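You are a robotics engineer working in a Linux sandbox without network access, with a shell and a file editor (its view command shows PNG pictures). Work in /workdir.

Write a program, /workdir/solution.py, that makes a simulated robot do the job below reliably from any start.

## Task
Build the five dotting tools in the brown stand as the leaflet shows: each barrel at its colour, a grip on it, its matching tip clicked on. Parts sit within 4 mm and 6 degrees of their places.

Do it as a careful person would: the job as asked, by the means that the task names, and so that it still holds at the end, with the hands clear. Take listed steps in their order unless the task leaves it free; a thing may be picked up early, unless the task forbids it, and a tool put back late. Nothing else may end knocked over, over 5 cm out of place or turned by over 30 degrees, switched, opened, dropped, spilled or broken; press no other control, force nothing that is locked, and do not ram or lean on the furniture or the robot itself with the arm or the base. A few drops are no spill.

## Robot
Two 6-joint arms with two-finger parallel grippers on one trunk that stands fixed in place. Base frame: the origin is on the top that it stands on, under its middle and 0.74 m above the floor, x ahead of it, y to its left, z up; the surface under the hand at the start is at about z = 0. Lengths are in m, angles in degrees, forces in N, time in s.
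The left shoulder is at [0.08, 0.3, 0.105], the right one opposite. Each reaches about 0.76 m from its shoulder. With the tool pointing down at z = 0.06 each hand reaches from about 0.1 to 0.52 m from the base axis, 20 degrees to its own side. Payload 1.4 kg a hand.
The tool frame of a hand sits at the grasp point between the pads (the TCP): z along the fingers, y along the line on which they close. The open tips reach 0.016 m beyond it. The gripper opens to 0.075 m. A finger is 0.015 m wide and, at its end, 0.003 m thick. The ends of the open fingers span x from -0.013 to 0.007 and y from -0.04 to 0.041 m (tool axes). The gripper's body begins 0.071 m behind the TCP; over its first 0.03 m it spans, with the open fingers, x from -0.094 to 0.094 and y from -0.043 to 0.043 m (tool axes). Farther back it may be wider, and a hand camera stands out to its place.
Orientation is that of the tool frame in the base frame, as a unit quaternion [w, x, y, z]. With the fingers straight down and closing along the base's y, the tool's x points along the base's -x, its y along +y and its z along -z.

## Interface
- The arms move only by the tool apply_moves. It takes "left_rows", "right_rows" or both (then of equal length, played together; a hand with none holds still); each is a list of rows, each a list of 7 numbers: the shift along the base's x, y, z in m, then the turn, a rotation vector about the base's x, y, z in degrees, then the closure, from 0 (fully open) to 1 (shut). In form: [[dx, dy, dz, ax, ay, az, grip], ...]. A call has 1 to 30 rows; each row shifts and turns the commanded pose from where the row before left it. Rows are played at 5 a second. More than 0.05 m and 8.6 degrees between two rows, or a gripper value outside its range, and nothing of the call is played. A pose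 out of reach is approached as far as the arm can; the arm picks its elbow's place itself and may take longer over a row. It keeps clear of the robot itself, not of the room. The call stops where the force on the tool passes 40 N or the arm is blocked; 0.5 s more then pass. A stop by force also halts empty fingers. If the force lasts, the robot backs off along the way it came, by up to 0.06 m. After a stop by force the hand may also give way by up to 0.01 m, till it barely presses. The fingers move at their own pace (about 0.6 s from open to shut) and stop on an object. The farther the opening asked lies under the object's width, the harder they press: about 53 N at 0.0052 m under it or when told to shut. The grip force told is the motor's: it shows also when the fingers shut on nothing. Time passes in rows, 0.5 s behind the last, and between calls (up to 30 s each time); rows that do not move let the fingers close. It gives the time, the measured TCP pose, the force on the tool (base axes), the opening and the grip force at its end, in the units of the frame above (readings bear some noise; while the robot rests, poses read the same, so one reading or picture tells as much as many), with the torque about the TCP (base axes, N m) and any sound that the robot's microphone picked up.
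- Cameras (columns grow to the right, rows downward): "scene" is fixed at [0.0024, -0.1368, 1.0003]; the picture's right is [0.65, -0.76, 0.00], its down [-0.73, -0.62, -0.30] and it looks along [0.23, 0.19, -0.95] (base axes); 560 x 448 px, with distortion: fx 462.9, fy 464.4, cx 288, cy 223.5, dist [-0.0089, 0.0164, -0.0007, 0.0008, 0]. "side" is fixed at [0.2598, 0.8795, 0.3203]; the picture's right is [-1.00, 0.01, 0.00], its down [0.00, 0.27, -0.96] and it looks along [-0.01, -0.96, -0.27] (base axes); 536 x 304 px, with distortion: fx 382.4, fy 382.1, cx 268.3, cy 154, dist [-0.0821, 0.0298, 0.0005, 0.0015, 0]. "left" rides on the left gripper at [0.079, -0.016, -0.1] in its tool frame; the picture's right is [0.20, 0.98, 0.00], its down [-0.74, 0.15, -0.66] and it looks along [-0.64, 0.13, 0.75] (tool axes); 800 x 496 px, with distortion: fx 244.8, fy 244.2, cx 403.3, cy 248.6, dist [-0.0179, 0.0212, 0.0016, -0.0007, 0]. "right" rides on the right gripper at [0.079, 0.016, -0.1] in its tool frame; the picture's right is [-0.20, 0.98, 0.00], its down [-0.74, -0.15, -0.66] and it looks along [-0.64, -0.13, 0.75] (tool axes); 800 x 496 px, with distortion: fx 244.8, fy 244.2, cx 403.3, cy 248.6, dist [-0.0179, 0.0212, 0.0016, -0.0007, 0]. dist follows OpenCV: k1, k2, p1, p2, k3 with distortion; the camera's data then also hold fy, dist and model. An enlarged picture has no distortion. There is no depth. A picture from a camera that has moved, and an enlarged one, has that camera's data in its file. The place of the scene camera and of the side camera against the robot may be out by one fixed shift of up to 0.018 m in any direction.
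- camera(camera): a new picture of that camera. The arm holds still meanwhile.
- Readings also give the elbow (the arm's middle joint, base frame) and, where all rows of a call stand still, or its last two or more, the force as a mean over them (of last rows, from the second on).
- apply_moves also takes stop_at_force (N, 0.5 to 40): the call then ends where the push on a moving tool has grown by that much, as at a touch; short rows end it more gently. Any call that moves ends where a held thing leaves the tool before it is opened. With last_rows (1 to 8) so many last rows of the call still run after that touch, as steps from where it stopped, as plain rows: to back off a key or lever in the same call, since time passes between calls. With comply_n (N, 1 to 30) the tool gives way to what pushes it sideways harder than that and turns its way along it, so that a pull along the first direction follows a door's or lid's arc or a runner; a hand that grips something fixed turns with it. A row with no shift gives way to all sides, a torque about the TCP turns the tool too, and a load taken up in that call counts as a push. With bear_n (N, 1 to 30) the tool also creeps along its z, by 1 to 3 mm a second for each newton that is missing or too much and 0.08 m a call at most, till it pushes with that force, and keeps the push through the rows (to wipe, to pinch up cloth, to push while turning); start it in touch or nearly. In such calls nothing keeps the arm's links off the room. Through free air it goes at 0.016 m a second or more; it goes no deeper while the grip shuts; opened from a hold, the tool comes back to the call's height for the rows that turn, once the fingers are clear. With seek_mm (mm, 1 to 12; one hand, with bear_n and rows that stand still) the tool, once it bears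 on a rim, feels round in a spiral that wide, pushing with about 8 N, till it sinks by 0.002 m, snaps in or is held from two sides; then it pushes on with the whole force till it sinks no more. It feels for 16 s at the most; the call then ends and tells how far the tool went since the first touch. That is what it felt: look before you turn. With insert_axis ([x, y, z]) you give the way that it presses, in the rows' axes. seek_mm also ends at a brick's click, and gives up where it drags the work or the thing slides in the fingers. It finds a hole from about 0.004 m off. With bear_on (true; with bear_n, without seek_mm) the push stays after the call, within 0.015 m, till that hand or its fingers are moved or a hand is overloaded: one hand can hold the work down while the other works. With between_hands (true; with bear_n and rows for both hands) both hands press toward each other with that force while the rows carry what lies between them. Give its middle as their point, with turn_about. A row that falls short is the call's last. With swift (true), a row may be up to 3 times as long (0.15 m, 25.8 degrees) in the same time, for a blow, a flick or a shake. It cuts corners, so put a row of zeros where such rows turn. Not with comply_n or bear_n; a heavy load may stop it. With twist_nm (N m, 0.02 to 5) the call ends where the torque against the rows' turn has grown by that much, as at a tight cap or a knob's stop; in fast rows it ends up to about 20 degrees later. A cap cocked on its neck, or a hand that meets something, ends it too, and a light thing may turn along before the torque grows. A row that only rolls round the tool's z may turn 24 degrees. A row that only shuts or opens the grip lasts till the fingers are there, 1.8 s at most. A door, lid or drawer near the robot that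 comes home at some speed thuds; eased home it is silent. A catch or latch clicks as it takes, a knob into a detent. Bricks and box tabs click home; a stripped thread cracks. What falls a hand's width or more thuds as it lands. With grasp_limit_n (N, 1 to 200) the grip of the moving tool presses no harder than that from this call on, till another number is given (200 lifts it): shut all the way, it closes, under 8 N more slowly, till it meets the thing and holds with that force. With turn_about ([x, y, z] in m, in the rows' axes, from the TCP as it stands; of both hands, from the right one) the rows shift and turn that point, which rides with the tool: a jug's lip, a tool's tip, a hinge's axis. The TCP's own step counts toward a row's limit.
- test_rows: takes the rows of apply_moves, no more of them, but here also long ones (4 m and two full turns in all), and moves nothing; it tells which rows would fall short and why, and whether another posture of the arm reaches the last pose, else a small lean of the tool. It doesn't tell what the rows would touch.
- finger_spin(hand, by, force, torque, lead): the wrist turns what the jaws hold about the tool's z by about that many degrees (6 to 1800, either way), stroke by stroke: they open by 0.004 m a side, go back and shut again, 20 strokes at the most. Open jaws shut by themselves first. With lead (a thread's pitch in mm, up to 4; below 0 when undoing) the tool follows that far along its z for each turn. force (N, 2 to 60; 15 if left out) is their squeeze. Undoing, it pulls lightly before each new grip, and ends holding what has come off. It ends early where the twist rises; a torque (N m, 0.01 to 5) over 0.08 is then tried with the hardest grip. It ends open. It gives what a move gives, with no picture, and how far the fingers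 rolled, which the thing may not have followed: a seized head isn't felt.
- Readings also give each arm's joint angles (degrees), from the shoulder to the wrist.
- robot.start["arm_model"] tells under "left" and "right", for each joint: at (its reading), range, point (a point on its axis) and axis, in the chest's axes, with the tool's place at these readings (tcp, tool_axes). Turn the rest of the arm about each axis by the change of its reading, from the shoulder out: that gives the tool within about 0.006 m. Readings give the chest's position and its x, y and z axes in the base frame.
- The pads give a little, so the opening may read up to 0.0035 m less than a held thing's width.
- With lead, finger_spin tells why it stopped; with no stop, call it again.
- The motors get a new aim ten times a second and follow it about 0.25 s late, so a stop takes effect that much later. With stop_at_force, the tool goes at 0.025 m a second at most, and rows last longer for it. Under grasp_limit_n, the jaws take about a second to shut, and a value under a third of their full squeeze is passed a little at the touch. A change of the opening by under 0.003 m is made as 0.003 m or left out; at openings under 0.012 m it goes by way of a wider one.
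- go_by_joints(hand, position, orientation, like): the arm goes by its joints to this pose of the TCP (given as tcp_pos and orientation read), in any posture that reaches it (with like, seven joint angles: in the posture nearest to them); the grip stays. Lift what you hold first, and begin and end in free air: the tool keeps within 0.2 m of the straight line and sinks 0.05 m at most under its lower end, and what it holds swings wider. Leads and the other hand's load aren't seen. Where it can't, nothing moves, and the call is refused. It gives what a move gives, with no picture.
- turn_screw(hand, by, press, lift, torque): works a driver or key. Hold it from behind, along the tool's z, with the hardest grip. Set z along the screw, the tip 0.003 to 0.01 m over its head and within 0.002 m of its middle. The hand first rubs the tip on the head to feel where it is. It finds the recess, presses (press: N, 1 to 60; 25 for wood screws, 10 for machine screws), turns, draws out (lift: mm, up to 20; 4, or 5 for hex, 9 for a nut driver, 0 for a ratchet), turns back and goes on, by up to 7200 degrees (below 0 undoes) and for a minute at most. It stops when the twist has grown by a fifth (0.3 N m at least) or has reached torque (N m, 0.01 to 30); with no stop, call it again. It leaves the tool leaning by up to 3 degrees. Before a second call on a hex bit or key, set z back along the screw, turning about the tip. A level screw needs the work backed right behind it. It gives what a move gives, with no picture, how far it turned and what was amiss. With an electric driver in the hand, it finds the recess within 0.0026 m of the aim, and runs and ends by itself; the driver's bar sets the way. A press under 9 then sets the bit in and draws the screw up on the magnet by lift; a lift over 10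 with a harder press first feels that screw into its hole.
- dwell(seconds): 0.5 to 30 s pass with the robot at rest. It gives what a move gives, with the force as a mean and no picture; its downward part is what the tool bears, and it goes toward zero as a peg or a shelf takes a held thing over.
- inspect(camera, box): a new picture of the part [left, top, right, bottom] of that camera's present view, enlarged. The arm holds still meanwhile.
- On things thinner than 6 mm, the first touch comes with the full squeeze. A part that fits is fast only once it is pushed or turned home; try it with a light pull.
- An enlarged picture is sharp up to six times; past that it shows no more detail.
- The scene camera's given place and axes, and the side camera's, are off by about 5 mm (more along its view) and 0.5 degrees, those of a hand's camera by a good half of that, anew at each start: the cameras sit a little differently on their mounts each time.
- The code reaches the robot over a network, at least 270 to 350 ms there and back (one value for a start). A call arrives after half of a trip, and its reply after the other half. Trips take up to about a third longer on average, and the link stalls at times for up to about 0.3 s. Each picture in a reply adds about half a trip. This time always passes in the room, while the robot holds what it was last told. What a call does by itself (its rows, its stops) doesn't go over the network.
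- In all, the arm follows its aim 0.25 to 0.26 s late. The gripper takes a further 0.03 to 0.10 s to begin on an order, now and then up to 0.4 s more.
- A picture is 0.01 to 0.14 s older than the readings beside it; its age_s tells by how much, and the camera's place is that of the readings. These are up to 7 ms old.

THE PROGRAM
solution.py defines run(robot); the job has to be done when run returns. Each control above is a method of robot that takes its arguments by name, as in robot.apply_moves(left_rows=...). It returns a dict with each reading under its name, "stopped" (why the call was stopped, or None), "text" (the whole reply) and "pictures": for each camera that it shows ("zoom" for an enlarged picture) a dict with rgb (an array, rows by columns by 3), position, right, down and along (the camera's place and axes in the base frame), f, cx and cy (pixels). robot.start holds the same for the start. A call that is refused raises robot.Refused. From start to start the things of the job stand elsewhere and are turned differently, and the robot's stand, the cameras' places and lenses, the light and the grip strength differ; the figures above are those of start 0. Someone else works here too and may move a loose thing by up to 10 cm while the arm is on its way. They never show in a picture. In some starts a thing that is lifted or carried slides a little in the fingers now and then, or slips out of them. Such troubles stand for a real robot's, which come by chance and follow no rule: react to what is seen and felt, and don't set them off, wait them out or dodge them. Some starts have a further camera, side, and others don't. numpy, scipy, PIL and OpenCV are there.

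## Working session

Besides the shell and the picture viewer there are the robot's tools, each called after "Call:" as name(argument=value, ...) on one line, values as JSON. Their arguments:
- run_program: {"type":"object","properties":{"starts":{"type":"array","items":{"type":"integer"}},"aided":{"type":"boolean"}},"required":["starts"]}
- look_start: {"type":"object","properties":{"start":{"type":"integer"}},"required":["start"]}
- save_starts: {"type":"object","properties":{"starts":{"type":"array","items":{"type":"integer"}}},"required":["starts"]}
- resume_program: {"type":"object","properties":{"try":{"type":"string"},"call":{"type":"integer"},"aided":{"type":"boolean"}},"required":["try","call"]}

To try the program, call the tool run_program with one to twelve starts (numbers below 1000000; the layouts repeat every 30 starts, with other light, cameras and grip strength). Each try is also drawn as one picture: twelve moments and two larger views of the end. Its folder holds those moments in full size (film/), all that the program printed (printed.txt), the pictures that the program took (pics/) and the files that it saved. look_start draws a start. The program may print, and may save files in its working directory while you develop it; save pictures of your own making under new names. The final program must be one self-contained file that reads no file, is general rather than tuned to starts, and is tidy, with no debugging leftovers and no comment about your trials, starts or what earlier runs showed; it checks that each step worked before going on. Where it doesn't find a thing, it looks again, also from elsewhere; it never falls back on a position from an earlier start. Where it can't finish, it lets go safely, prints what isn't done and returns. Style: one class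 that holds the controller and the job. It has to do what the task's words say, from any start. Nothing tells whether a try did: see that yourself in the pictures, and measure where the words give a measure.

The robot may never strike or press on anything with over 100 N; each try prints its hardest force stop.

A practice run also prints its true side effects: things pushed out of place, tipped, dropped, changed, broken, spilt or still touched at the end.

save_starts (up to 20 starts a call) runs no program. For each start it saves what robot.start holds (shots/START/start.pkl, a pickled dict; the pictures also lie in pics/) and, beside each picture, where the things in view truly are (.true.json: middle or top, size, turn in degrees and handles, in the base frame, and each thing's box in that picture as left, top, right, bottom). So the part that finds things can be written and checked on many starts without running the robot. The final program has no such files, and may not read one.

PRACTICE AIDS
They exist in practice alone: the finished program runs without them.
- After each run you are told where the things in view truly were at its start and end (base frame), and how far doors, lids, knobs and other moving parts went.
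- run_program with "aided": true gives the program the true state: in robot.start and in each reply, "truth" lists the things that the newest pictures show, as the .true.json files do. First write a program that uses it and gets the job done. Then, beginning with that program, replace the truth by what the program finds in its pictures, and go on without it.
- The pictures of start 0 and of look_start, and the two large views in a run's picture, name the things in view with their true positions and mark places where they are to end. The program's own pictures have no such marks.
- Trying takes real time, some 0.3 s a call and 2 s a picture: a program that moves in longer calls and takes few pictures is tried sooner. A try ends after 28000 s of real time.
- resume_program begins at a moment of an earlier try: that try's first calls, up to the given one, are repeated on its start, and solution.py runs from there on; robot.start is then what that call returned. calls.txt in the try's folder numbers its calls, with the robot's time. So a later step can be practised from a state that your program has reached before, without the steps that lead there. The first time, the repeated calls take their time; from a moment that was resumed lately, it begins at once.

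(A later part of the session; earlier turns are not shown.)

```bash
cd /workdir && sed -n '/TAKE right green tip/,/SETBACK/p' runs/015_start0/notes.txt | grep -v '^    fit' | cut -c1-200; grep -n ADVANCE runs/015_start0/notes.txt | head -5
```

```text
TAKE right green tip [ 227.68 -336.19   15.31] [ 0.25  0.94 -0.22] cost 0.58 grasp pitch 72 direct
  #108 t=172.1 r n=15 d=[ -82.8 -388.3  -96.8] w=[-57.7  25.6   6.3] g=0.65  p [ 229.4 -332.    82.1] F [1.1, 2.2, 0.1] o 0.0259 0.0  
  detect pic 109 whg:0.87 grt:0.94 whg:0.91 whg:0.94 whg:0.88 blt:1.00 put:1.00 yet:0.99 ret:1.00 blb:0.93 yeb:0.88 pub:0.84 reb:0.96
  #110 t=175.4 r n=3 d=[  3.2  -2.1 -34.7] w=[ 0.4  0.2 -1.3] g=0.65 {'stop_at_force': 15} p [ 231.8 -334.4   47.5] F [0.2, -0.7, 0.0] o 0.0259 0.2  
  #112 t=177.7 r n=3 d=[  1.2   0.7 -19.3] w=[ 0.9 -0.1 -0.9] g=0.65 {'stop_at_force': 12} p [ 234.  -334.4   29.5] F [-0.7, -0.3, 1.4] o 0.0259 0.1  
  #113 t=178.7 r n=1 d=[-1.   0.7 -1.3] w=[-0.1 -0.1  0.3] g=0.65 {'stop_at_force': 12} p [ 233.2 -334.3   28.8] F [1.3, 1.3, 6.8] o 0.0259 0.0  
  #114 t=180.1 r n=1 d=[0. 0. 0.] w=[0. 0. 0.] g=1.00  p [ 231.6 -334.5   28.4] F [-0.9, -0.3, 1.3] o 0.0127 53.0  
  #115 t=181.7 r n=4 d=[-0.7 -0.3 55.3] w=[ 0. -0.  0.] g=1.00  p [ 232.  -334.6   81.3] F [0.2, 0.3, -1.4] o 0.0127 53.0  
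  in hand: pitch 72.8 depth 4.7 (3.0) height 9.1 (10.5)
ADVANCE tip green call 116
  #117 t=187.5 r n=19 d=[ 76.  388.2  85.6] w=[ 92.5 -50.9  11.5] g=1.00  p [308.   55.3 167.3] F [1.4, 2.1, 0.8] o 0.0127 53.1  
  #118 t=190.5 l n=10 d=[ 17.5 -67.   15. ] w=[-10.1  -5.4 -59.3] g=0.00  p [303.5 108.2 190.7] F [-2.2, -0.9, -1.8] o 0.075 0.0  
  >> off [ 0.68  2.6  25.33] tilt [-0.35  0.11] seat [316.21  60.61 122.98] [ 0.5  -0.35] sup [[0.86, 0.96], [0.93, 0.98]] sd [0.49 0.45 0.18]
  #121 t=193.3 r n=2 d=[ -0.6  -2.3 -15.4] w=[0.1 0.4 0. ] g=1.00  p [307.5  52.3 151.8] F [-1.5, -2.4, 0.2] o 0.0127 53.1  
  >> off [-1.08  0.42 10.68] tilt [0.21 0.17] seat [317.68  59.18 122.9 ] [ 0.46 -0.33] sup [[0.71, 0.98], [0.9, 0.95]] sd [0.42 0.37 0.17]
  #124 t=196.0 r n=1 d=[ 1.  -0.4 -0.8] w=[ 0.2 -0.2 -0. ] g=1.00  p [308.   51.9 150.7] F [1.1, 2.5, 0.7] o 0.0127 53.0  
  >> off [-0.42 -0.03  9.39] tilt [0.07 0.14] seat [317.14  58.8  122.46] [ 0.46 -0.37] sup [[0.48, 0.7], [0.91, 1.0]] sd [0.48 0.42 0.23]
  #127 t=198.7 r n=2 d=[ 0.   0.1 -4.4] w=[-0.  0.  0.] g=1.00  p [308.4  52.  149. ] F [-0.5, 0.2, 1.7] o 0.0127 53.0  
  >> off [ 0.05 -0.05  9.07] tilt [-0.31 -0.66] seat [317.16  59.51 122.  ] [ 0.65 -0.05] sup [[0.62, 0.93], [0.87, 0.85]] sd [0.51 0.45 0.26]
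  #130 t=201.3 r n=1 d=[-0.1 -0.1  5.4] w=[0. 0. 0.] g=1.00  p [308.5  52.4 151.7] F [0.0, 0.5, -1.2] o 0.0127 52.5  
  #131 t=202.4 r n=1 d=[-0.1 -0.2 -1.6] w=[-0.3  0.1  0. ] g=1.00  p [308.4  51.5 151.1] F [0.2, 1.4, 0.4] o 0.0127 53.0  
  >> off [0.41 0.05 9.88] tilt [ 0.04 -0.04] seat [316.66  58.74 122.85] [ 0.48 -0.35] sup [[0.67, 0.74], [0.9, 1.0]] sd [0.47 0.4  0.22]
  #134 t=205.2 r n=2 d=[ 0.   0.1 -4.9] w=[-0.  0.  0.] g=1.00  p [308.3  52.5 148.7] F [0.4, -0.3, 1.9] o 0.0127 52.8  
  >> off [ 0.05 -0.08  7.91] tilt [-0.29 -0.76] seat [316.9  59.8 122.6] [0.71 0.1 ] sup [[0.63, 0.97], [0.86, 1.0]] sd [0.56 0.49 0.33]
  #137 t=207.8 r n=1 d=[-0.1 -0.1  5.9] w=[0. 0. 0.] g=1.00  p [308.3  51.5 151.4] F [0.0, 0.1, -1.8] o 0.0127 52.7  
  #138 t=208.9 r n=1 d=[ 0.   1.2 -0.4] w=[-0.3  0.   0. ] g=1.00  p [308.1  52.8 151.9] F [1.6, 1.6, -0.6] o 0.0127 53.4  
  >> off [ 1.27  0.36 10.84] tilt [0.23 0.51] seat [315.96  59.95 122.87] [ 0.48 -0.37] sup [[0.69, 0.89], [0.85, 0.98]] sd [0.43 0.38 0.18]
  #141 t=211.5 r n=1 d=[-1.3 -0.4 -1. ] w=[ 0.5 -0.2  0. ] g=1.00  p [306.9  52.4 150. ] F [1.2, 2.6, 0.9] o 0.0127 53.0  
  >> off [-0.   -0.08  9.2 ] tilt [0.16 0.35] seat [315.97  59.61 122.37] [ 0.46 -0.36] sup [[0.6, 0.9], [0.86, 0.79]] sd [0.49 0.42 0.26]
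  #144 t=214.5 r n=2 d=[ 0.   0.1 -4.2] w=[-0.  0.  0.] g=1.00  p [307.4  53.1 148.8] F [-0.3, -0.4, 2.6] o 0.0127 53.0  
  >> off [ 0.02 -0.06  8.31] tilt [-0.3  -0.62] seat [316.46  60.6  122.39] [0.62 0.05] sup [[0.64, 0.78], [0.85, 1.0]] sd [0.56 0.48 0.32]
  #147 t=217.2 r n=1 d=[-0.1 -0.1  5.2] w=[0. 0. 0.] g=1.00  p [306.1  52.7 151. ] F [0.4, -0.1, -1.7] o 0.0127 52.7  
  #148 t=218.3 r n=1 d=[ 1.3  0.6 -0.3] w=[-0.1  0.1  0. ] g=1.00  p [308.  53. 152.] F [-1.2, -1.8, -0.1] o 0.0127 53.5  
  >> off [-0.17  1.14 11.12] tilt [-0.05 -0.08] seat [317.36  59.41 122.77] [ 0.47 -0.31] sup [[0.69, 0.98], [0.88, 0.98]] sd [0.43 0.38 0.17]
  #151 t=220.9 r n=1 d=[ 0.2 -1.1 -1.1] w=[-0.1  0.1  0. ] g=1.00  p [308.3  51.7 149.9] F [-1.7, -2.4, -0.1] o 0.0127 53.1  
  >> off [-0.19  0.11 10.13] tilt [0.52 0.43] seat [318.04  59.23 122.23] [ 0.47 -0.31] sup [[0.56, 0.9], [0.78, 0.61]] sd [0.47 0.41 0.22]
  #154 t=223.7 r n=2 d=[ 0.   0.1 -5.2] w=[-0.  0.  0.] g=1.00  p [308.9  53.4 148.5] F [0.2, -1.5, 2.3] o 0.0127 53.4  
  >> off [ 0.03 -0.01  7.92] tilt [-0.71 -1.26] seat [317.99  60.72 122.58] [0.78 0.35] sup [[0.62, 1.0], [0.83, 1.0]] sd [0.56 0.49 0.33]
  #157 t=226.2 r n=1 d=[-0.1 -0.1  6.2] w=[0. 0. 0.] g=1.00  p [309.1  51.7 150.1] F [0.8, 0.2, -1.0] o 0.0127 53.3  
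SETBACK the tip does not go onto the green tool
29:ADVANCE barrel green call 45
41:ADVANCE barrel green call 54
61:ADVANCE grip green call 73
73:ADVANCE grip green call 82
99:ADVANCE tip green call 107
```

```bash
cd /workdir && ls && ls src dev runs && wc -l src/* && cat build.sh && cat src/00_head.py
```

```text
build.sh
dev
m.py
pics
runs
shots
solution.py
src
start0
v
dev:
base.py
c3.pkl
c3.py
c4.py
c5.py
c6.py
cal.pkl
cal.py
cal2.py
col.py
col2.py
d1.py
d2.py
d3.py
d4.py
d5.py
d6.py
e1.py
e2.py
e3.py
e4.py
f1.py
f2.py
g1.py
g2.py
k1.py
kin.py
off.py
p1.py
p2.py
pnp.py
r1.py
r2.py
r3.py
s1.py
t1.py
t2.py
t3.py
t4.py
t5.py
vis.py

runs:
003_start0
004_start0
005_start0
006_start0
006_start3
007_start0
008_start0
009_start0
009_start12
009_start19
009_start20
009_start5
009_start6
010_start12
010_start19
010_start20
010_start5
011_start0
011_start19
011_start20
011_start5
011_start6
012_start0
013_start0
014_start0
015_start0

src:
00_head.py
10_arm.py
20_vision.py
30_motion.py
40_calibrate.py
50_parts.py
60_plan.py
70_handle.py
80_job.py
90_debug.py
  433 src/00_head.py
  121 src/10_arm.py
  155 src/20_vision.py
  211 src/30_motion.py
  109 src/40_calibrate.py
  127 src/50_parts.py
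  108 src/60_plan.py
  244 src/70_handle.py
   56 src/80_job.py
   61 src/90_debug.py
 1625 total
#!/bin/bash
# build.sh [tail files...]
cd /workdir; cat src/[0-8]*.py "$@" > solution.py; python3 -c "import ast;ast.parse(open('/workdir/solution.py').read())"; wc -l solution.py
"""Builds the five dotting tools in the brown stand: the barrels, then the grips, then the tips.

Each arm is first calibrated against the stand. Parts are located by fitting their outlines to the
hand cameras' pictures, and each one is lined up with its seat in the pictures of both hands before
it is pushed home. Poses are 4x4 matrices in the base frame; a part's origin is the middle of the end
that points down in the finished tool, and its z is its axis.
"""
from itertools import permutations
from types import SimpleNamespace as Record

import cv2
import numpy as np
from scipy.linalg import block_diag
from scipy.ndimage import binary_fill_holes
from scipy.sparse.csgraph import dijkstra
from scipy.spatial.distance import cdist
from scipy.spatial.transform import Rotation

MM = 0.001
DEG = np.pi / 180
AHEAD, LEFT, UP = np.eye(3)
POINTING_DOWN = np.diag([-1.0, 1.0, -1.0])
OTHER = {"left": "right", "right": "left"}
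SIDE = {"left": 1, "right": -1}

# Colours as log(red / green) and log(blue / green), less those of the wooden board.
COLOURS = {"red": (0.58, 0.14), "yellow": (0.05, -0.58), "green": (-0.58, -0.16),
           "blue": (-0.45, 0.53), "purple": (0.14, 0.66)}
GREY = np.array([-0.13, 0.24])
BACKGROUNDS = [(0.0, 0.0), (0.14, -0.1), GREY]

# Parts as (height, radius) along their axes; bores as (height, radius) of each open end.
PROFILES = {
    "barrel": MM * np.array([(0, 4.7), (0.8, 5.5), (74, 5.5), (74.01, 4.25), (111.3, 4.25), (112, 3.55)]),
    "grip": MM * np.array([(0, 6.9), (30, 6.9)]),
    "tip": MM * np.array([(0, 6.6), (0.4, 7), (12, 7), (25, 2.9)]),
}
BORES = {"barrel": [], "grip": [(0, 4.9 * MM), (30 * MM, 4.9 * MM)], "tip": [(0, 4.8 * MM)]}
PIN_LENGTH, PIN_RADIUS = 15 * MM, 2 * MM
# How a lying part slopes, and how high its middle then is: a barrel lies on the board or in the rack.
LYING_SLOPES = {"barrel": 0, "grip": 0, "tip": 0.22}
LYING_HEIGHTS = {"barrel": (5.5 * MM, 15 * MM), "grip": (7 * MM,), "tip": (6.7 * MM,)}
# How far over its hole's floor a part ends, and how far it slides into or onto what takes it.
SEAT_HEIGHTS = {"barrel": 0, "grip": 74 * MM, "tip": 104 * MM}
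ENTRY_DEPTHS = {"barrel": 30 * MM, "grip": 38 * MM, "tip": 8 * MM}
SEAT_TOLERANCE = 1.5 * MM
# Ways to hold a part, in degrees and mm, the best first: the fingers' pitch from the axis, how far their ends pass
# it and at what height; the part's width there, the least height of a finger on it, the heights for merely moving
# it, the height for pressing it home from above, and the forces for that in N.
HOLDS = {
    "barrel": Record(pitches=(68, 73, 63, 78, 58, 85, 40), depths=(7, 5, 3.5), heights=(87, 92), width=8.5, lowest=75,
                     any_heights=(87, 55, 25), press_height=98, forces=(6,)),
    "grip": Record(pitches=(30, 20, 40, 10, 50, 0, 60, 70, 80, 90), depths=(8, 5, 3.5), heights=(20, 23), width=14,
                   lowest=8, any_heights=(15, 8, 22), press_height=14, forces=(8,)),
    "tip": Record(pitches=(72, 77, 67, 82, 62, 87, 52, 92, 40, 25), depths=(5, 4, 3), heights=(10.5, 12), width=14,
                  lowest=2.3, any_heights=(8, 11, 4), press_height=5, forces=(14, 22, 30)),
}
ANY_PITCHES, ANY_DEPTHS = (90, -90, 103, -103, 75, -75, 118, -118, 60, -60, 30, 0), (5, 3.5, 2)
PRESS_PITCHES = DEG * np.array([11, 14, 7])
WRIST_COMPLIANCE = 5.8 * DEG

# The stand's origin is the top of its middle hole; its y runs along the row.
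STAND_TOP, BOARD_TOP = 49 * MM, 9 * MM
HOLE_SPACING = 46 * MM
HOLE_RADIUS, CHAMFER_RADIUS, CHAMFER_DEPTH = 5.78 * MM, 6.78 * MM, 1.26 * MM
DOT_OFFSET, DOT_RADIUS = MM * np.array([-28, 0, 0.2]), 7.92 * MM
STAND_FAR_EDGE = 32.1 * MM
STAND_BOX = MM * np.array([(-46, -120, -40), (34, 120, 0)])
BOARD_BOXES = MM * np.array([[(-116, -400, -60), (184, 400, -40)],
                             [(-46, 160, -40), (-36, 370, -25)], [(6, 160, -40), (16, 370, -25)]])
LEAFLET_FOOT, LEAFLET_LEAN = MM * np.array([185, 0, -49]), 15 * DEG
LEAFLET_BOX = MM * np.array([(0, -300, 0), (100, 300, 330)])
POST_RADIUS = 55 * MM
BASE_BOXES = MM * np.array([[(-40, -100, 0), (40, 100, 22)], [(-38, -38, 0), (45, 38, 130)]])

# A finger in the tool frame: its flat side at FINGER_FLAT, and by z its sloping side and thickness.
FINGER_FLAT, FINGER_END = 6.5 * MM, 15.6 * MM
FINGER_Z = MM * np.array([-71, -52, -40, -10, 15.6])
FINGER_SLOPE = MM * np.array([-95, -95, -56, -28, -5])
FINGER_THICKNESS = MM * np.array([30, 28, 21.5, 7.4, 3])
FULL_OPENING, FINGER_GAP = 75 * MM, 6 * MM
HOVER, RISES = 55 * MM, MM * np.array([0, 12, 30, 55])
LINK_SPHERES, ARM_GAP, TRAVEL_GAP, TRAVEL_FLOOR = 12, 8 * MM, 12 * MM, 45 * MM
JOINT_WEIGHTS = np.array([1, 1, 1, 0.6, 0.6, 0.4])
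SIGHT_STEPS = MM * np.r_[1:20:2, 20:60:4, 60:200:7]

# What is expected of an arm's errors: its joints' offsets, scales and sag per N m, its base, its camera's mounting.
JOINT_ERRORS, BASE_ERRORS, MOUNT_ERRORS = slice(0, 18), slice(18, 21), slice(21, 27)
ERROR_MEANS = np.r_[np.zeros(12), DEG * np.array([0, 0.07, 0.05, 0.4, 1.2, 1.2]), np.zeros(9)]
ERROR_SIZES = np.r_[DEG * np.array([0.5, 0.5, 0.5, 3, 2, 3]), np.full(6, 0.007),
                    DEG * np.array([0.01, 0.03, 0.08, 0.2, 0.6, 0.6]), np.full(6, 2.5 * MM), np.full(3, 0.3 * DEG)]
CALIBRATION_HEADINGS = [(0, 10), (10, 55), (55, 60), (45, 35), (75, 10), (30, 0), (-15, 25)]
# Spots to look at for parts, from the stand's first place; the first ones are where the parts are laid out.
SEARCH_SPOTS = MM * np.array([(0, 265), (-100, -130), (50, -200), (-100, -260), (50, -350), (-100, -390),
                              (-110, 30), (-110, 180), (110, 80), (110, -70), (130, 260), (0, 420), (-130, 340),
                              (0, -490), (150, -450), (160, -270), (0, 0), (-200, -100), (-200, 100)])
LAID_OUT_SPOTS = 6
LEAST_QUALITY = 0.6
ATTEMPTS = 8
FIXED = 1e-12 * np.eye(6)


def among(thing, things):
    return any(thing is other for other in things)


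def unit(v):
    return v / np.maximum(np.linalg.norm(v, axis=-1, keepdims=True), 1e-12)


def turn(vector):
    """The rotation matrices of rotation vectors."""
    vector = np.asarray(vector, float)
    return Rotation.from_rotvec(vector.reshape(-1, 3)).as_matrix().reshape(vector.shape + (3,))


def turn_vector(matrix):
    return Rotation.from_matrix(matrix).as_rotvec()


def pose(rotation, position):
    rotation, position = np.asarray(rotation), np.asarray(position)
    result = np.zeros(np.broadcast_shapes(rotation.shape[:-2], position.shape[:-1]) + (4, 4))
    result[..., :3, :3], result[..., :3, 3], result[..., 3, 3] = rotation, position, 1
    return result


def pose_along(axis, position):
    """A pose whose z is the axis; if that lies flat, its x points down."""
    x = unit(np.cross(LEFT if abs(axis[2]) > 0.8 else np.cross(UP, axis), axis))
    return pose(np.column_stack([x, np.cross(axis, x), axis]), position)


def place(frame, points):
    """Points given in a frame, in the frame's parent."""
    return np.asarray(points) @ np.swapaxes(frame[..., :3, :3], -1, -2) + (
        frame[..., None, :3, 3] if frame.ndim > 2 else frame[:3, 3])


def within(frame, points):
    """Points given in a frame's parent, in the frame."""
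    return (points - frame[:3, 3]) @ frame[:3, :3]


def shifted(frame, shift):
    return pose(frame[..., :3, :3], frame[..., :3, 3] + shift)


def twisted(frame, twist):
    """A frame shifted by twist[:3] and turned about its origin by twist[3:]."""
    return pose(turn(twist[..., 3:]) @ frame[..., :3, :3], frame[..., :3, 3] + twist[..., :3])


def twist_between(start, end):
    rotation = end[..., :3, :3] @ np.swapaxes(start[..., :3, :3], -1, -2)
    return np.concatenate([end[..., :3, 3] - start[..., :3, 3], turn_vector(rotation)], -1)


def carry(lever):
    """Restates a twist about one point as a twist about a point this much farther on."""
    result = np.eye(6)
    result[:3, 3:] = np.cross(np.eye(3), lever).T
    return result


def spread(shift, angle, axes=np.eye(3)):
    """The covariance of a twist from its standard deviations along and about the axes."""
    both = np.kron(np.eye(2), axes)
    return both @ np.diag(np.r_[np.broadcast_to(shift, 3), np.broadcast_to(angle, 3)] ** 2) @ both.T


def heading(azimuth, pitch):
    """Tool axes for fingers that are raised by pitch from straight down toward the azimuth."""
    return turn(np.multiply.outer(azimuth, UP)) @ turn(np.multiply.outer(pitch, -LEFT)) @ POINTING_DOWN


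def grid(*axes):
    return [a.ravel() for a in np.meshgrid(*axes, indexing="ij")]


def circle(count):
    angle = np.linspace(0, 2 * np.pi, count, endpoint=False)
    return np.column_stack([np.cos(angle), np.sin(angle), np.zeros(count)])


def outside_distance(excess):
    """The signed distance to a solid from the amounts by which a point passes each of its limits."""
    return np.linalg.norm(np.maximum(excess, 0), axis=-1) + np.minimum(excess.max(-1), 0)


def box_distance(points, box):
    return outside_distance(np.maximum(box[0] - points, points - box[1]))


def part_distance(points, part):
    local = within(part.pose, points)
    height, radius = local[..., 2], np.hypot(local[..., 0], local[..., 1])
    profile = PROFILES[part.kind]
    length = profile[-1, 0] + (PIN_LENGTH if part.kind == "tip" else 0)
    surface = np.interp(height, *profile.T, right=PIN_RADIUS if part.kind == "tip" else None)
    return outside_distance(np.stack([radius - surface, np.maximum(-height, height - length)], -1))


def part_spheres(kind):
    """Spheres (x, y, z, radius) in a part's frame that stand for it."""
    profile = PROFILES[kind]
    heights = np.arange(4 * MM, profile[-1, 0] + (PIN_LENGTH if kind == "tip" else 0), 7 * MM)
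    return np.column_stack([0 * heights, 0 * heights, heights, np.interp(heights, *profile.T)])


def part_points(part):
    """Points all over a part's surface."""
    return place(part.pose, np.vstack([r * circle(12) + h * UP for h, r in PROFILES[part.kind]]))


def middle(part):
    return place(part.pose, PROFILES[part.kind][-1, 0] / 2 * UP)


def new_part(kind, colour, axis, position):
    """A part; its seat is the colour of the tool that it has been built into."""
    return Record(kind=kind, colour=colour, pose=pose_along(axis, position), quality=0, seat=None, height=np.inf)


def same_place(part, other):
    return np.linalg.norm(middle(part) - middle(other)) < 12 * MM


def same(part, other):
    """Whether two findings must be of one part: there is but one barrel and one tip of each colour."""
    return same_place(part, other) or part.kind != "grip" and (part.kind, part.colour) == (other.kind, other.colour)


def grasp_at(pitch, depth, height):
    """The tool's pose in a part's frame, with the fingers' ends so deep past the axis at that height."""
    rotation = heading(0 * pitch, pitch)
    return pose(rotation, np.multiply.outer(height, UP) - rotation[..., 2] * np.expand_dims(FINGER_END - depth, -1))


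def grasps(kind, for_seating):
    """(cost, grasp), the best first. Those for seating a part leave its lower end free."""
    hold = HOLDS[kind]
    choices = (hold.pitches, hold.depths, hold.heights) if for_seating else (ANY_PITCHES, ANY_DEPTHS, hold.any_heights)
    pitch, depth, height = (values * size for values, size in zip(grid(*choices), (DEG, MM, MM)))
    costs = (abs(abs(pitch) - pitch[0]) / (25 * DEG) + abs(depth - depth[0]) / (5 * MM)
             + abs(height - height[0]) / (HOLDS[kind].heights[0] * MM))
    free = height - FINGER_FLAT * np.sin(pitch) - depth * np.cos(pitch) > hold.lowest * MM
    tools = grasp_at(pitch, depth, height)
    return [(costs[k], tools[k]) for k in np.argsort(costs) if free[k] or not for_seating]


def open_width(kind):
    return HOLDS[kind].width * MM + 2 * FINGER_GAP


SPINS = pose(turn(np.outer(np.arange(0, 360, 10) * DEG, UP)), np.zeros(3))


def hand_distance(points, opening):
    """The distance from points in the tool frame to the fingers and the gripper's body."""
    x, y, z = points[..., 0], np.abs(points[..., 1]) - opening / 2, points[..., 2]
    fingers = np.stack([np.maximum(x - FINGER_FLAT, 0.7 * (np.interp(z, FINGER_Z, FINGER_SLOPE) - x)),
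                        np.maximum(-y, y - np.interp(z, FINGER_Z, FINGER_THICKNESS)),
                        np.maximum(z - FINGER_END, FINGER_Z[0] - z)], -1)
    body = MM * np.array([(-95, -45, -200), (8, 45, -68)])
    return np.minimum(outside_distance(fingers), box_distance(points, body))


def hand_spheres(opening, camera):
    """Spheres (x, y, z, radius) in the tool frame that stand for the hand."""
    spheres = []
    for z, count in ((14, 3), (10, 3), (4, 3), (-4, 3), (-14, 3), (-26, 3), (-40, 3), (-58, 4)):
        radius = np.interp(z * MM, FINGER_Z, FINGER_THICKNESS) / 2
        slope = np.interp(z * MM, FINGER_Z, FINGER_SLOPE)
        for x in np.linspace(FINGER_FLAT - radius, slope + radius, count):
            spheres += [(x, side * (opening / 2 + radius), z * MM, radius) for side in (-1, 1)]
    spheres += [(-90 * MM, side * (opening / 2 + y * MM), -57 * MM, 6 * MM) for side in (-1, 1) for y in (6, 22)]
    spheres += [(x * MM, y * MM, -78 * MM, 18 * MM) for x in (-9, -44, -79) for y in (-29, 0, 29)]
    spheres += [(-44 * MM, 0, z * MM, 32 * MM) for z in (-115, -150)] + [(-44 * MM, 0, -185 * MM, 42 * MM)]
    spheres += [(x * MM, camera[1], -118 * MM, 9 * MM) for x in (10, 32, 54)]
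    return np.array(spheres + [(*(camera + MM * np.array([5, 0, -6])), 18 * MM)])


def part_outline(part, eye):
    """The edges that a part shows to an eye, as (points, tangents, outward directions, look inside)."""
    eye = within(part.pose, eye)
    profile = PROFILES[part.kind]
    closed = np.vstack([(0, 0), profile, (profile[-1, 0], 0)])
    normals = unit(np.diff(closed, axis=0) * (1, -1))
    ring = circle(40)
    facing = [(ring @ eye - r) * n_r + (eye[2] - h) * n_h for (h, r), (n_r, n_h) in zip(closed, normals)]
    pieces = []
    for k, (h, r) in enumerate(profile):
        rim = ring[(facing[k] > 0) != (facing[k + 1] > 0)]
        n_r, n_h = normals[k] + normals[k + 1]
        if normals[k + 1, 1] >= normals[k, 1] and (k == 0 or h - profile[k - 1, 0] > 0.1 * MM):
            pieces.append((r * rim + h * UP, np.cross(UP, rim), n_r * rim + n_h * UP))
    for (h0, r0), (h1, r1), (n_r, n_h) in zip(profile, profile[1:], normals[1:]):
        cosine = (r0 * n_r - (eye[2] - h0) * n_h) / max(n_r * np.hypot(*eye[:2]), 1e-9)
        if h1 - h0 > 2 * MM and abs(cosine) < 1:
            along = np.linspace(0.03, 0.97, int(min((h1 - h0) / MM, 40)))[:, None]
            for angle in np.arctan2(eye[1], eye[0]) + np.arccos(cosine) * np.array([-1, 1]):
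                radial = np.array([np.cos(angle), np.sin(angle), 0])
                low, line = r0 * radial + h0 * UP, (r1 - r0) * radial + (h1 - h0) * UP
                pieces.append((low + along * line, 0 * along + line, 0 * along + radial))
    edges = [(*map(np.vstack, zip(*pieces)), part.colour)]
    for h, r in BORES[part.kind]:
        if unit(eye - h * UP)[2] * (1 if h else -1) > 0.3:
            edges.append((r * ring + h * UP, np.cross(UP, ring), ring, "dark"))
            if part.kind == "grip" and part.pose[2, 2] * (1 if h else -1) > 0.7:
                near = ring[ring @ eye > profile[0, 1]]
                edges.append((profile[0, 1] * near + h * UP, np.cross(UP, near), near, "white"))
    return edges


def stand_outline(stand, eye):
    """The colour dots, the dark parts of the holes and the stand's far edge."""
    eye = within(stand.pose, eye)
    ring = circle(28)
    edges = []
    for colour, hole in stand.holes.items():
        edges.append((hole + DOT_OFFSET + DOT_RADIUS * ring, np.cross(UP, ring), ring, colour))
        drift = (eye - hole) * (1, 1, 0) * CHAMFER_DEPTH / eye[2]
        low = ring[np.linalg.norm(HOLE_RADIUS * ring + drift, axis=1) < CHAMFER_RADIUS - 0.1 * MM]
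        high = ring[np.linalg.norm(CHAMFER_RADIUS * ring - drift, axis=1) < HOLE_RADIUS - 0.1 * MM]
        both = np.vstack([low, high])
        points = hole + np.vstack([HOLE_RADIUS * low - CHAMFER_DEPTH * UP, CHAMFER_RADIUS * high])
        edges.append((points, np.cross(UP, both), both, "dark"))
    if eye[2] < STAND_FAR_EDGE - eye[0]:
        along = np.linspace(-0.11, 0.11, 50)[:, None]
        edges.append((STAND_FAR_EDGE * AHEAD + along * LEFT, 0 * along + LEFT, 0 * along + AHEAD, "dark"))
    return edges


def finger_outline(fingers, eye):
    """The ends of the open fingers, as the hand's own camera sees them."""
    along = np.linspace(0, 1, 12)[:, None]
    edges = []
    for side in (-1, 1):
        pieces = []
        for start, end, outward in (((5.5, 0.5, 15.2), (5.5, 2.3, 15.2), (1, 0, 1)),
                                    ((3.5, 0, 15.2), (-3.7, 0, 15.2), (0, -1, 0)),
                                    ((-6.4, 0, 13.7), (-18.5, 0, 0), (0, -1, 0)),
                                    ((6.3, 2.9, 12), (6.3, 5, 0), (0, 1, 0))):
            start, end, outward = MM * np.array([start, end, outward]) * (1, side, 1)
            start, end = start + side * fingers.opening / 2 * LEFT, end + side * fingers.opening / 2 * LEFT
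            pieces.append((start + along * (end - start), 0 * along + end - start, 0 * along + outward))
        edges.append((*map(np.vstack, zip(*pieces)), "dark"))
    return edges


OUTLINES = {"stand": stand_outline, "fingers": finger_outline, **dict.fromkeys(PROFILES, part_outline)}


def chroma(rgb):
    light = np.log(rgb + 8)
    return light[..., [0, 2]] - light[..., [1]]


def project(view, points):
    local = within(view.pose, points)
    return local[..., :2] / np.maximum(local[..., 2:], MM) * view.focal + view.centre


def silhouette(view, part):
    return cv2.convexHull(np.float32(project(view, part_points(part))))


def sight(view, pixels):
    """The directions in which a view's pixels look."""
    flat = (np.asarray(pixels, float) - view.centre) / view.focal
    return np.concatenate([flat, np.ones_like(flat[..., :1])], -1) @ view.pose[:3, :3].T


def on_level(view, pixels, height):
    rays = sight(view, pixels)
    return view.pose[:3, 3] + rays * (height - view.pose[2, 3]) / np.minimum(rays[..., 2:], -1e-3)


def sample(image, pixels):
    return cv2.remap(image, pixels.astype(np.float32), None, cv2.INTER_LINEAR, borderMode=cv2.BORDER_REPLICATE)


def membership(view, colour):
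    """How surely each pixel has the colour, from 0 to 1."""
    if colour not in view.members:
        def distance(point):
            return cv2.magnitude(*cv2.split(view.chroma - np.float32(point)))
        rivals = BACKGROUNDS + [point for name, point in COLOURS.items() if name != colour]
        lead = np.minimum.reduce([distance(point) for point in rivals]) - distance(COLOURS[colour])
        view.members[colour] = np.clip(0.5 + lead / 0.3, 0, 1)
    return view.members[colour]


def patches(view, colour):
    """The pixels of each patch of a colour. White is what is greyer than its surroundings and not dark."""
    if colour in COLOURS:
        return blobs(membership(view, colour) > 0.5, 40)
    greyness = np.uint8(np.clip(view.chroma @ np.float32(unit(GREY)) * 300 + 100, 0, 255))
    lead = (np.float32(greyness) - cv2.medianBlur(greyness, 101)) / 300
    coloured = np.maximum.reduce([membership(view, name) for name in COLOURS]) > 0.5
    green = view.rgb[..., 1]
    possible = (cv2.dilate(np.uint8(coloured), np.ones((7, 7))) == 0) & (green > 0.45 * np.median(green))
    return [pixels for least in (0.07, 0.13) for pixels in blobs(possible & (lead > least), 120)]


def edge_strength(view, look, pixels, normals, gap):
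    """From 0 to 1, how well the picture shows an edge here with the given look on its inner side."""
    if look in COLOURS:
        outer, inner = (np.linalg.norm(sample(view.chroma, pixels + side * gap * normals) - COLOURS[look], axis=-1)
                        for side in (1, -1))
        within_colour = np.minimum(3 * sample(membership(view, look), pixels - 2.5 * gap * normals), 1)
        return np.clip((np.minimum(outer, 0.7) - inner) / 0.2, 0, 1) * within_colour
    step = sample(view.light, pixels + gap * normals) - sample(view.light, pixels - gap * normals)
    if look == "dark":
        return np.clip(step.mean(-1) / 0.25, 0, 1)
    return np.clip((np.linalg.norm(step, axis=-1) + 2 * step.std(-1) - 0.04) / 0.16, 0, 1)


def blobs(mask, least):
    """The pixels (column, row) of each patch of a mask that has at least so many."""
    count, labels, stats, _ = cv2.connectedComponentsWithStats(mask.astype(np.uint8))
    return [np.argwhere(labels == k)[:, ::-1] for k in range(1, count) if stats[k, cv2.CC_STAT_AREA] >= least]


def enclosed(pixels):
    """The pixels of the holes in a patch."""
    corner = pixels.min(0)
    mask = np.zeros(np.ptp(pixels, axis=0) + 1, bool)
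    mask[tuple((pixels - corner).T)] = True
    return np.argwhere(binary_fill_holes(mask) & ~mask) + corner
```

```bash
cd /workdir && cat src/10_arm.py src/20_vision.py
```

```text
class DottingToolBuilder:
    """The robot's controller and the job."""

    def __init__(self, robot):
        self.robot = robot
        self.readings = dict(robot.start)
        self.arms = {hand: self.describe_arm(hand) for hand in SIDE}
        self.covariance = block_diag(*(self.error_spread(hand) for hand in SIDE),
                                     spread(MM * np.array([15, 15, 1]), DEG * np.array([0.05, 0.05, 3])))
        self.stand = self.board = self.last_seen = None
        self.parts, self.sounds = [], []
        self.random = np.random.default_rng(0)

    # ----- The arms' geometry -----

    def describe_arm(self, hand):
        model, picture = self.readings["arm_model"][hand], self.readings["pictures"][hand]
        moving = [k for k, (low, high) in enumerate(model["range"]) if high > low]
        chest = np.array(self.readings["chest position"])
        points, axes = np.array(model["point"])[moving] + chest, unit(np.array(model["axis"])[moving])
        tool = pose(Rotation.from_matrix(np.transpose(model["tool_axes"])).as_matrix(), model["tcp"] + chest)
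        wrist = points[5] + axes[5] * ((points[4] - points[5]) @ axes[5])
        in_plane = [np.hypot(*(p - points[0])[:2]) + 1j * p[2] for p in (*points[1:4], wrist)]
        height, width = picture["rgb"].shape[:2]
        board = cv2.blur(picture["rgb"][:height // 3, width // 3:3 * width // 4].astype(np.float32), (3, 3))
        mount = np.linalg.inv(self.read_pose(hand)) @ self.read_camera(picture)
        return Record(points=points, axes=axes, tool=tool, wrist=within(tool, wrist),
                      at=np.array(model["at"])[moving] * DEG, limits=np.array(model["range"])[moving] * DEG,
                      shoulder=in_plane[0], links=np.diff(in_plane), read_mount=mount, mount=mount,
                      focal=picture["f"], centre=np.array([picture["cx"], picture["cy"]]),
                      size=np.array([width, height]), wood=np.median(chroma(board), axis=(0, 1)),
                      slots=np.arange(len(ERROR_MEANS)) + len(ERROR_MEANS) * list(SIDE).index(hand),
                      errors=ERROR_MEANS.copy(), closure=0.0, held=None, in_hand=None)

    def error_spread(self, hand):
        """The covariance of an arm's errors. Its readings are zeroed on the tool's place at the start."""
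        arm = self.arms[hand]
        mix = np.diag(ERROR_SIZES)
        mix[BASE_ERRORS, :6] = -np.cross(arm.axes, arm.tool[:3, 3] - arm.points).T * ERROR_SIZES[:6]
        return mix @ mix.T

    @staticmethod
    def read_camera(picture):
        axes = np.column_stack([picture["right"], picture["down"], picture["along"]])
        return pose(Rotation.from_matrix(axes).as_matrix(), picture["position"])

    def read_pose(self, hand):
        w, x, y, z = self.readings[hand + "_orientation"]
        return pose(Rotation.from_quat([x, y, z, w]).as_matrix(), self.readings[hand + "_tcp_pos"])

    def joints(self, hand):
        """The joint readings, taken from the tool's pose, which is told more finely."""
        return self.inverse(hand, self.read_pose(hand))[0][0]

    def opening(self, hand):
        return self.readings[hand + "_opening"]

    def forward(self, hand, joints):
        """The tool's pose as it would be read, and a point on and the direction of each joint's axis."""
        arm = self.arms[hand]
        joints = np.atleast_2d(joints)
        frame = np.tile(np.eye(4), (len(joints), 1, 1))
        points, axes = [], []
        for point, axis, change in zip(arm.points, arm.axes, (joints - arm.at).T):
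            points.append(frame[:, :3, :3] @ point + frame[:, :3, 3])
            axes.append(frame[:, :3, :3] @ axis)
            rotation = turn(np.outer(change, axis))
            frame = frame @ pose(rotation, point - rotation @ point)
        return frame @ arm.tool, np.stack(points, 1), np.stack(axes, 1)

    def inverse(self, hand, poses):
        """The joint angles at which these poses are read, and how far they are inside their limits."""
        arm = self.arms[hand]
        poses = np.concatenate([arm.tool[None], np.reshape(poses, (-1, 4, 4))])
        wrist = poses[:, :3, :3] @ arm.wrist + poses[:, :3, 3] - arm.points[0] * (1, 1, 0)
        swing = np.arctan2(wrist[:, 1], wrist[:, 0])
        rest = turn(np.outer(-swing, UP)) @ poses[:, :3, :3] @ POINTING_DOWN
        pitch = np.arctan2(rest[:, 0, 2], rest[:, 2, 2])
        yaw, roll = -np.arcsin(np.clip(rest[:, 1, 2], -1, 1)), np.arctan2(rest[:, 1, 0], rest[:, 1, 1])
        upper, fore, last = arm.links
        span = (np.hypot(wrist[:, 0], wrist[:, 1]) + 1j * wrist[:, 2] - arm.shoulder
                - last * np.exp(-1j * (pitch - pitch[0])))
        cosine = (abs(span) ** 2 - abs(upper) ** 2 - abs(fore) ** 2) / (2 * abs(upper) * abs(fore))
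        elbow = np.arccos(np.clip(cosine, -1, 1))
        elbow -= elbow[0]
        shoulder = np.angle((upper + fore * np.exp(-1j * elbow)) / span)
        angles = np.column_stack([swing, shoulder, elbow, pitch - shoulder - elbow, yaw, roll])
        senses = np.sign(arm.axes[range(6), [2, 1, 1, 1, 0, 2]])
        joints = (arm.at + senses * (angles - angles[0]))[1:]
        margin = np.minimum(joints - arm.limits[:, 0], arm.limits[:, 1] - joints).min(1)
        return joints, np.where(abs(cosine[1:]) < 0.97, margin, -1)

    def error_factors(self, hand, joints):
        """By how much each joint is off for a unit of its offset, of its scale's error and of its sag."""
        tools, points, axes = self.forward(hand, joints)
        hand_middle = place(tools, [(-0.044, 0, -0.1)])[:, 0]
        torque = np.zeros(points.shape[:2])
        for mass, where, carried_by in ((1.1, points[:, 2], 2), (0.9, points[:, 3], 3),
                                        (0.6, points[:, 4], 4), (0.7, hand_middle, 6)):
            moment = np.cross(where[:, None] - points, -9.8 * mass * UP)
            torque[:, :carried_by] += (moment * axes).sum(-1)[:, :carried_by]
        return np.stack([np.ones_like(torque), np.atleast_2d(joints) - self.arms[hand].at, torque], 1)

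    def joint_errors(self, hand, joints):
        return (self.error_factors(hand, joints) * self.arms[hand].errors[JOINT_ERRORS].reshape(3, 6)).sum(1)

    def true_forward(self, hand, joints):
        """As forward, but where the arm truly is, as well as the calibration knows."""
        tools, points, axes = self.forward(hand, joints + self.joint_errors(hand, joints))
        shift = self.arms[hand].errors[BASE_ERRORS]
        return shifted(tools, shift), points + shift, axes

    def tool_pose(self, hand):
        return self.true_forward(hand, self.joints(hand))[0][0]

    def reach(self, hand, poses):
        """The joint readings at which the tool truly has these poses, and their margins."""
        true, margin = self.inverse(hand, shifted(poses, -self.arms[hand].errors[BASE_ERRORS]))
        joints = true - self.joint_errors(hand, true - self.joint_errors(hand, true))
        limits = self.arms[hand].limits
        return joints, np.where(margin == -1, -1, np.minimum(joints - limits[:, 0], limits[:, 1] - joints).min(1))
    # ----- Pictures -----

    def camera_model(self, hand, joints):
        """Where a camera is expected, how each unknown of the calibration twists it, and what is left to chance."""
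        arm = self.arms[hand]
        tool, points, axes = (value[0] for value in self.true_forward(hand, joints))
        camera = tool @ arm.mount
        motion = np.hstack([np.cross(axes, camera[:3, 3] - points), axes]).T
        terms = np.zeros((6, len(self.covariance)))
        terms[:, arm.slots] = np.hstack([*(motion * factors for factors in self.error_factors(hand, joints)[0]),
                                         np.eye(6, 3), np.kron(np.eye(2), tool[:3, :3])])
        if self.stand:
            terms[:, -6:] = -carry(camera[:3, 3] - self.stand.pose[:3, 3])
        return camera, terms, spread(0.3 * MM, 0.1 * DEG) + (0.12 * DEG) ** 2 * motion @ motion.T

    def make_view(self, hand, picture):
        arm = self.arms[hand]
        read = self.read_camera(picture)
        joints = self.inverse(hand, read @ np.linalg.inv(arm.read_mount))[0][0]
        camera, terms, noise = self.camera_model(hand, joints)
        rgb = cv2.GaussianBlur(picture["rgb"].astype(np.float32), (0, 0), 0.8)
        return Record(hand=hand, read=read, joints=joints, pose=camera, spread=terms @ self.covariance @ terms.T + noise,
                      focal=picture["f"], centre=np.array([picture["cx"], picture["cy"]]), size=np.array(rgb.shape[1::-1]),
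                      hands=[(self.tool_pose(name), self.opening(name)) for name in self.arms],
                      rgb=rgb, light=np.log(rgb + 8), chroma=chroma(rgb) - np.float32(arm.wood), members={})

    def photograph(self, hand, points, border):
        """An enlarged picture of the points and so much around them."""
        arm = self.arms[hand]
        wide = Record(pose=self.tool_pose(hand) @ arm.mount, focal=arm.focal, centre=arm.centre)
        points = np.reshape(points, (-1, 3))
        pixels = project(wide, points)
        border = border * arm.focal / np.linalg.norm(points - wide.pose[:3, 3], axis=1, keepdims=True)
        low, high = (np.clip(end, 0, arm.size) for end in ((pixels - border).min(0), (pixels + border).max(0)))
        half = np.clip(((high - low) / arm.size).max(), 1 / 6, 1) * arm.size / 2
        centre = np.clip((low + high) / 2, half, arm.size - half)
        reply = self.robot.inspect(camera=hand, box=np.r_[centre - half, centre + half].round().astype(int).tolist())
        return self.make_view(hand, reply["pictures"]["zoom"])

    def seen_tool(self, view):
        """The pose of the tool that goes with a view of its own camera."""
        return view.pose @ np.linalg.inv(self.arms[view.hand].mount)

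    def sight_clearance(self, eye, points, hands, skip=()):
        """By how much the lines from an eye to the points miss the parts, the stand and the hands."""
        offset = eye[..., None, :] - points
        length = np.linalg.norm(offset, axis=-1, keepdims=True)
        steps = np.minimum(SIGHT_STEPS, 0.9 * length)
        samples = points[..., None, :] + (offset / length)[..., None, :] * steps[..., None]
        distances = [hand_distance(within(tool, samples), opening) for tool, opening in hands]
        distances += [part_distance(samples, part) for part in self.parts if not among(part, skip)]
        if self.stand and not among(self.stand, skip):
            distances.append(box_distance(within(self.stand.pose, samples), STAND_BOX) + MM)
        return np.min(distances + [np.ones(samples.shape[:-1])], axis=(0, -1))

    def edges(self, view, body):
        """The body's edges in the picture, without those that something hides."""
        eye = view.pose[:3, 3]
        found = []
        for points, tangents, outward, look in OUTLINES[body.kind](body, eye):
            points, axes = place(body.pose, points), body.pose[:3, :3]
            across = np.cross(tangents @ axes.T, points - eye)
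            across *= np.sign((across * (outward @ axes.T)).sum(1, keepdims=True))
            normals, pixels = unit(across @ view.pose[:3, :2]), project(view, points)
            shown = ((pixels > 3) & (pixels < view.size - 4)).all(1)
            if body.kind != "fingers" and shown.any():
                shown[shown] = self.sight_clearance(eye, points[shown], view.hands, [body]) > 0.6 * MM
            if shown.sum() >= 4:
                scale = view.focal / np.median(within(view.pose, points)[:, 2])
                found.append(Record(points=points[shown], pixels=pixels[shown], normals=normals[shown],
                                    look=look, scale=scale))
        return found

    @staticmethod
    def best_shift(view, edges, reach):
        """The shift within reach that lays the edges best on the picture, and their strengths there."""
        gap = max(1.5, 0.5 * MM * edges[0].scale, reach * edges[0].scale / 18)
        steps = np.arange(0, reach * edges[0].scale + gap / 2, gap)
        shifts = np.column_stack(grid(*[np.r_[-steps[:0:-1], steps]] * 2))
        strengths = np.hstack([edge_strength(view, e.look, e.pixels + shifts[:, None], e.normals, 1.2 * gap)
                               for e in edges])
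        best = np.argmax(strengths.mean(1) - 0.03 * np.linalg.norm(shifts, axis=1) / (reach * edges[0].scale))
        return shifts[best], strengths[best]

    @staticmethod
    def find_edge(view, edge, reach):
        """How many pixels outward from each point of the edge the picture shows it, and how clearly."""
        gap = max(1.5, reach / 6)
        offsets = np.linspace(-reach, reach, 33)
        pixels = edge.pixels[:, None] + offsets[:, None] * edge.normals[:, None]
        normals = edge.normals[:, None]
        strength = edge_strength(view, edge.look, pixels, normals, max(1.4 * gap, 0.45 * MM * edge.scale))
        slope = np.linalg.norm(sample(view.rgb, pixels + gap / 2 * normals)
                               - sample(view.rgb, pixels - gap / 2 * normals), axis=-1)
        score = strength * np.sqrt(slope) * np.exp(-0.5 * (offsets / reach) ** 2)
        peak = score.argmax(1)
        rows = np.arange(len(peak))
        weights = np.maximum(slope - 0.6 * slope[rows, peak, None], 0) + 1e-9
        weights *= np.abs(offsets - offsets[peak, None]) <= gap
        return weights @ offsets / weights.sum(1), strength[rows, peak]

    def fit(self, views, bodies, spreads, reach):
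        """Moves the views and the bodies, within their spreads, till the outlines lie on the pictures.

        Returns the share of each body's outline (columns) that each picture (rows) bears out.
        """
        things = [*views, *bodies]
        priors = [thing.pose for thing in things]
        stiffness = block_diag(*(np.linalg.inv(s) for s in [view.spread for view in views] + spreads))
        support = np.zeros((len(views), len(bodies)))
        for search in (None, None, 1.6 * MM, 1.6 * MM, 0.8 * MM, 0.8 * MM, 0.4 * MM, 0.3 * MM):
            rows, misses, trusts, sizes = [], [], [], []
            for v, view in enumerate(views):
                for b, body in enumerate(bodies):
                    edges = self.edges(view, body)
                    borne_out = []
                    for k, edge in enumerate(edges):
                        if search:
                            pixels = max(2.5, search * edge.scale)
                            miss, trust = self.find_edge(view, edge, pixels)
                        else:
                            if body.kind == "stand" and edge.look == "dark":
                                continue
                            if body.kind not in PROFILES or k == 0:
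                                shift, strength = self.best_shift(view, edges if body.kind in PROFILES else [edge], reach)
                            pixels = 3 * MM * edge.scale
                            miss, trust = edge.normals @ shift, np.full(len(edge.pixels), strength.mean() ** 4)
                        local = within(view.pose, edge.points)
                        gradient = np.column_stack([edge.normals, -(edge.normals * local[:, :2]).sum(1) / local[:, 2]])
                        gradient = (gradient * view.focal / local[:, 2:]) @ view.pose[:3, :3].T
                        row = np.zeros((len(miss), len(things), 6))
                        for index, sense in ((v, -1), (len(views) + b, 1)):
                            lever = edge.points - things[index].pose[:3, 3]
                            row[:, index] = sense * np.hstack([gradient, np.cross(lever, gradient)])
                        rows.append(row.reshape(len(miss), -1))
                        misses.append(miss)
                        trusts.append(trust)
                        sizes.append(np.full(len(miss), pixels / 3))
                        borne_out.append(trust * (np.abs(miss) < max(1.2, 0.22 * MM * edge.scale)))
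                    support[v, b] = np.concatenate(borne_out).mean() if borne_out else 0
            if not rows:
                break
            rows, misses, trusts, sizes = map(np.concatenate, (rows, misses, trusts, sizes))
            strayed = np.concatenate([twist_between(prior, thing.pose) for prior, thing in zip(priors, things)])
            step = np.zeros_like(strayed)
            for slack in (3, 2, 1, 1):
                weights = trusts / (1 + ((misses - rows @ step) / (slack * sizes)) ** 2) / (2 * sizes) ** 2
                covariance = np.linalg.inv((rows.T * weights) @ rows + stiffness)
                step = covariance @ ((rows.T * weights) @ misses - stiffness @ strayed)
            for k, thing in enumerate(things):
                own = slice(6 * k, 6 * k + 6)
                thing.pose, thing.doubt = twisted(thing.pose, step[own]), covariance[own, own]
            reach = max(reach / 2, 2 * MM)
        return support
```

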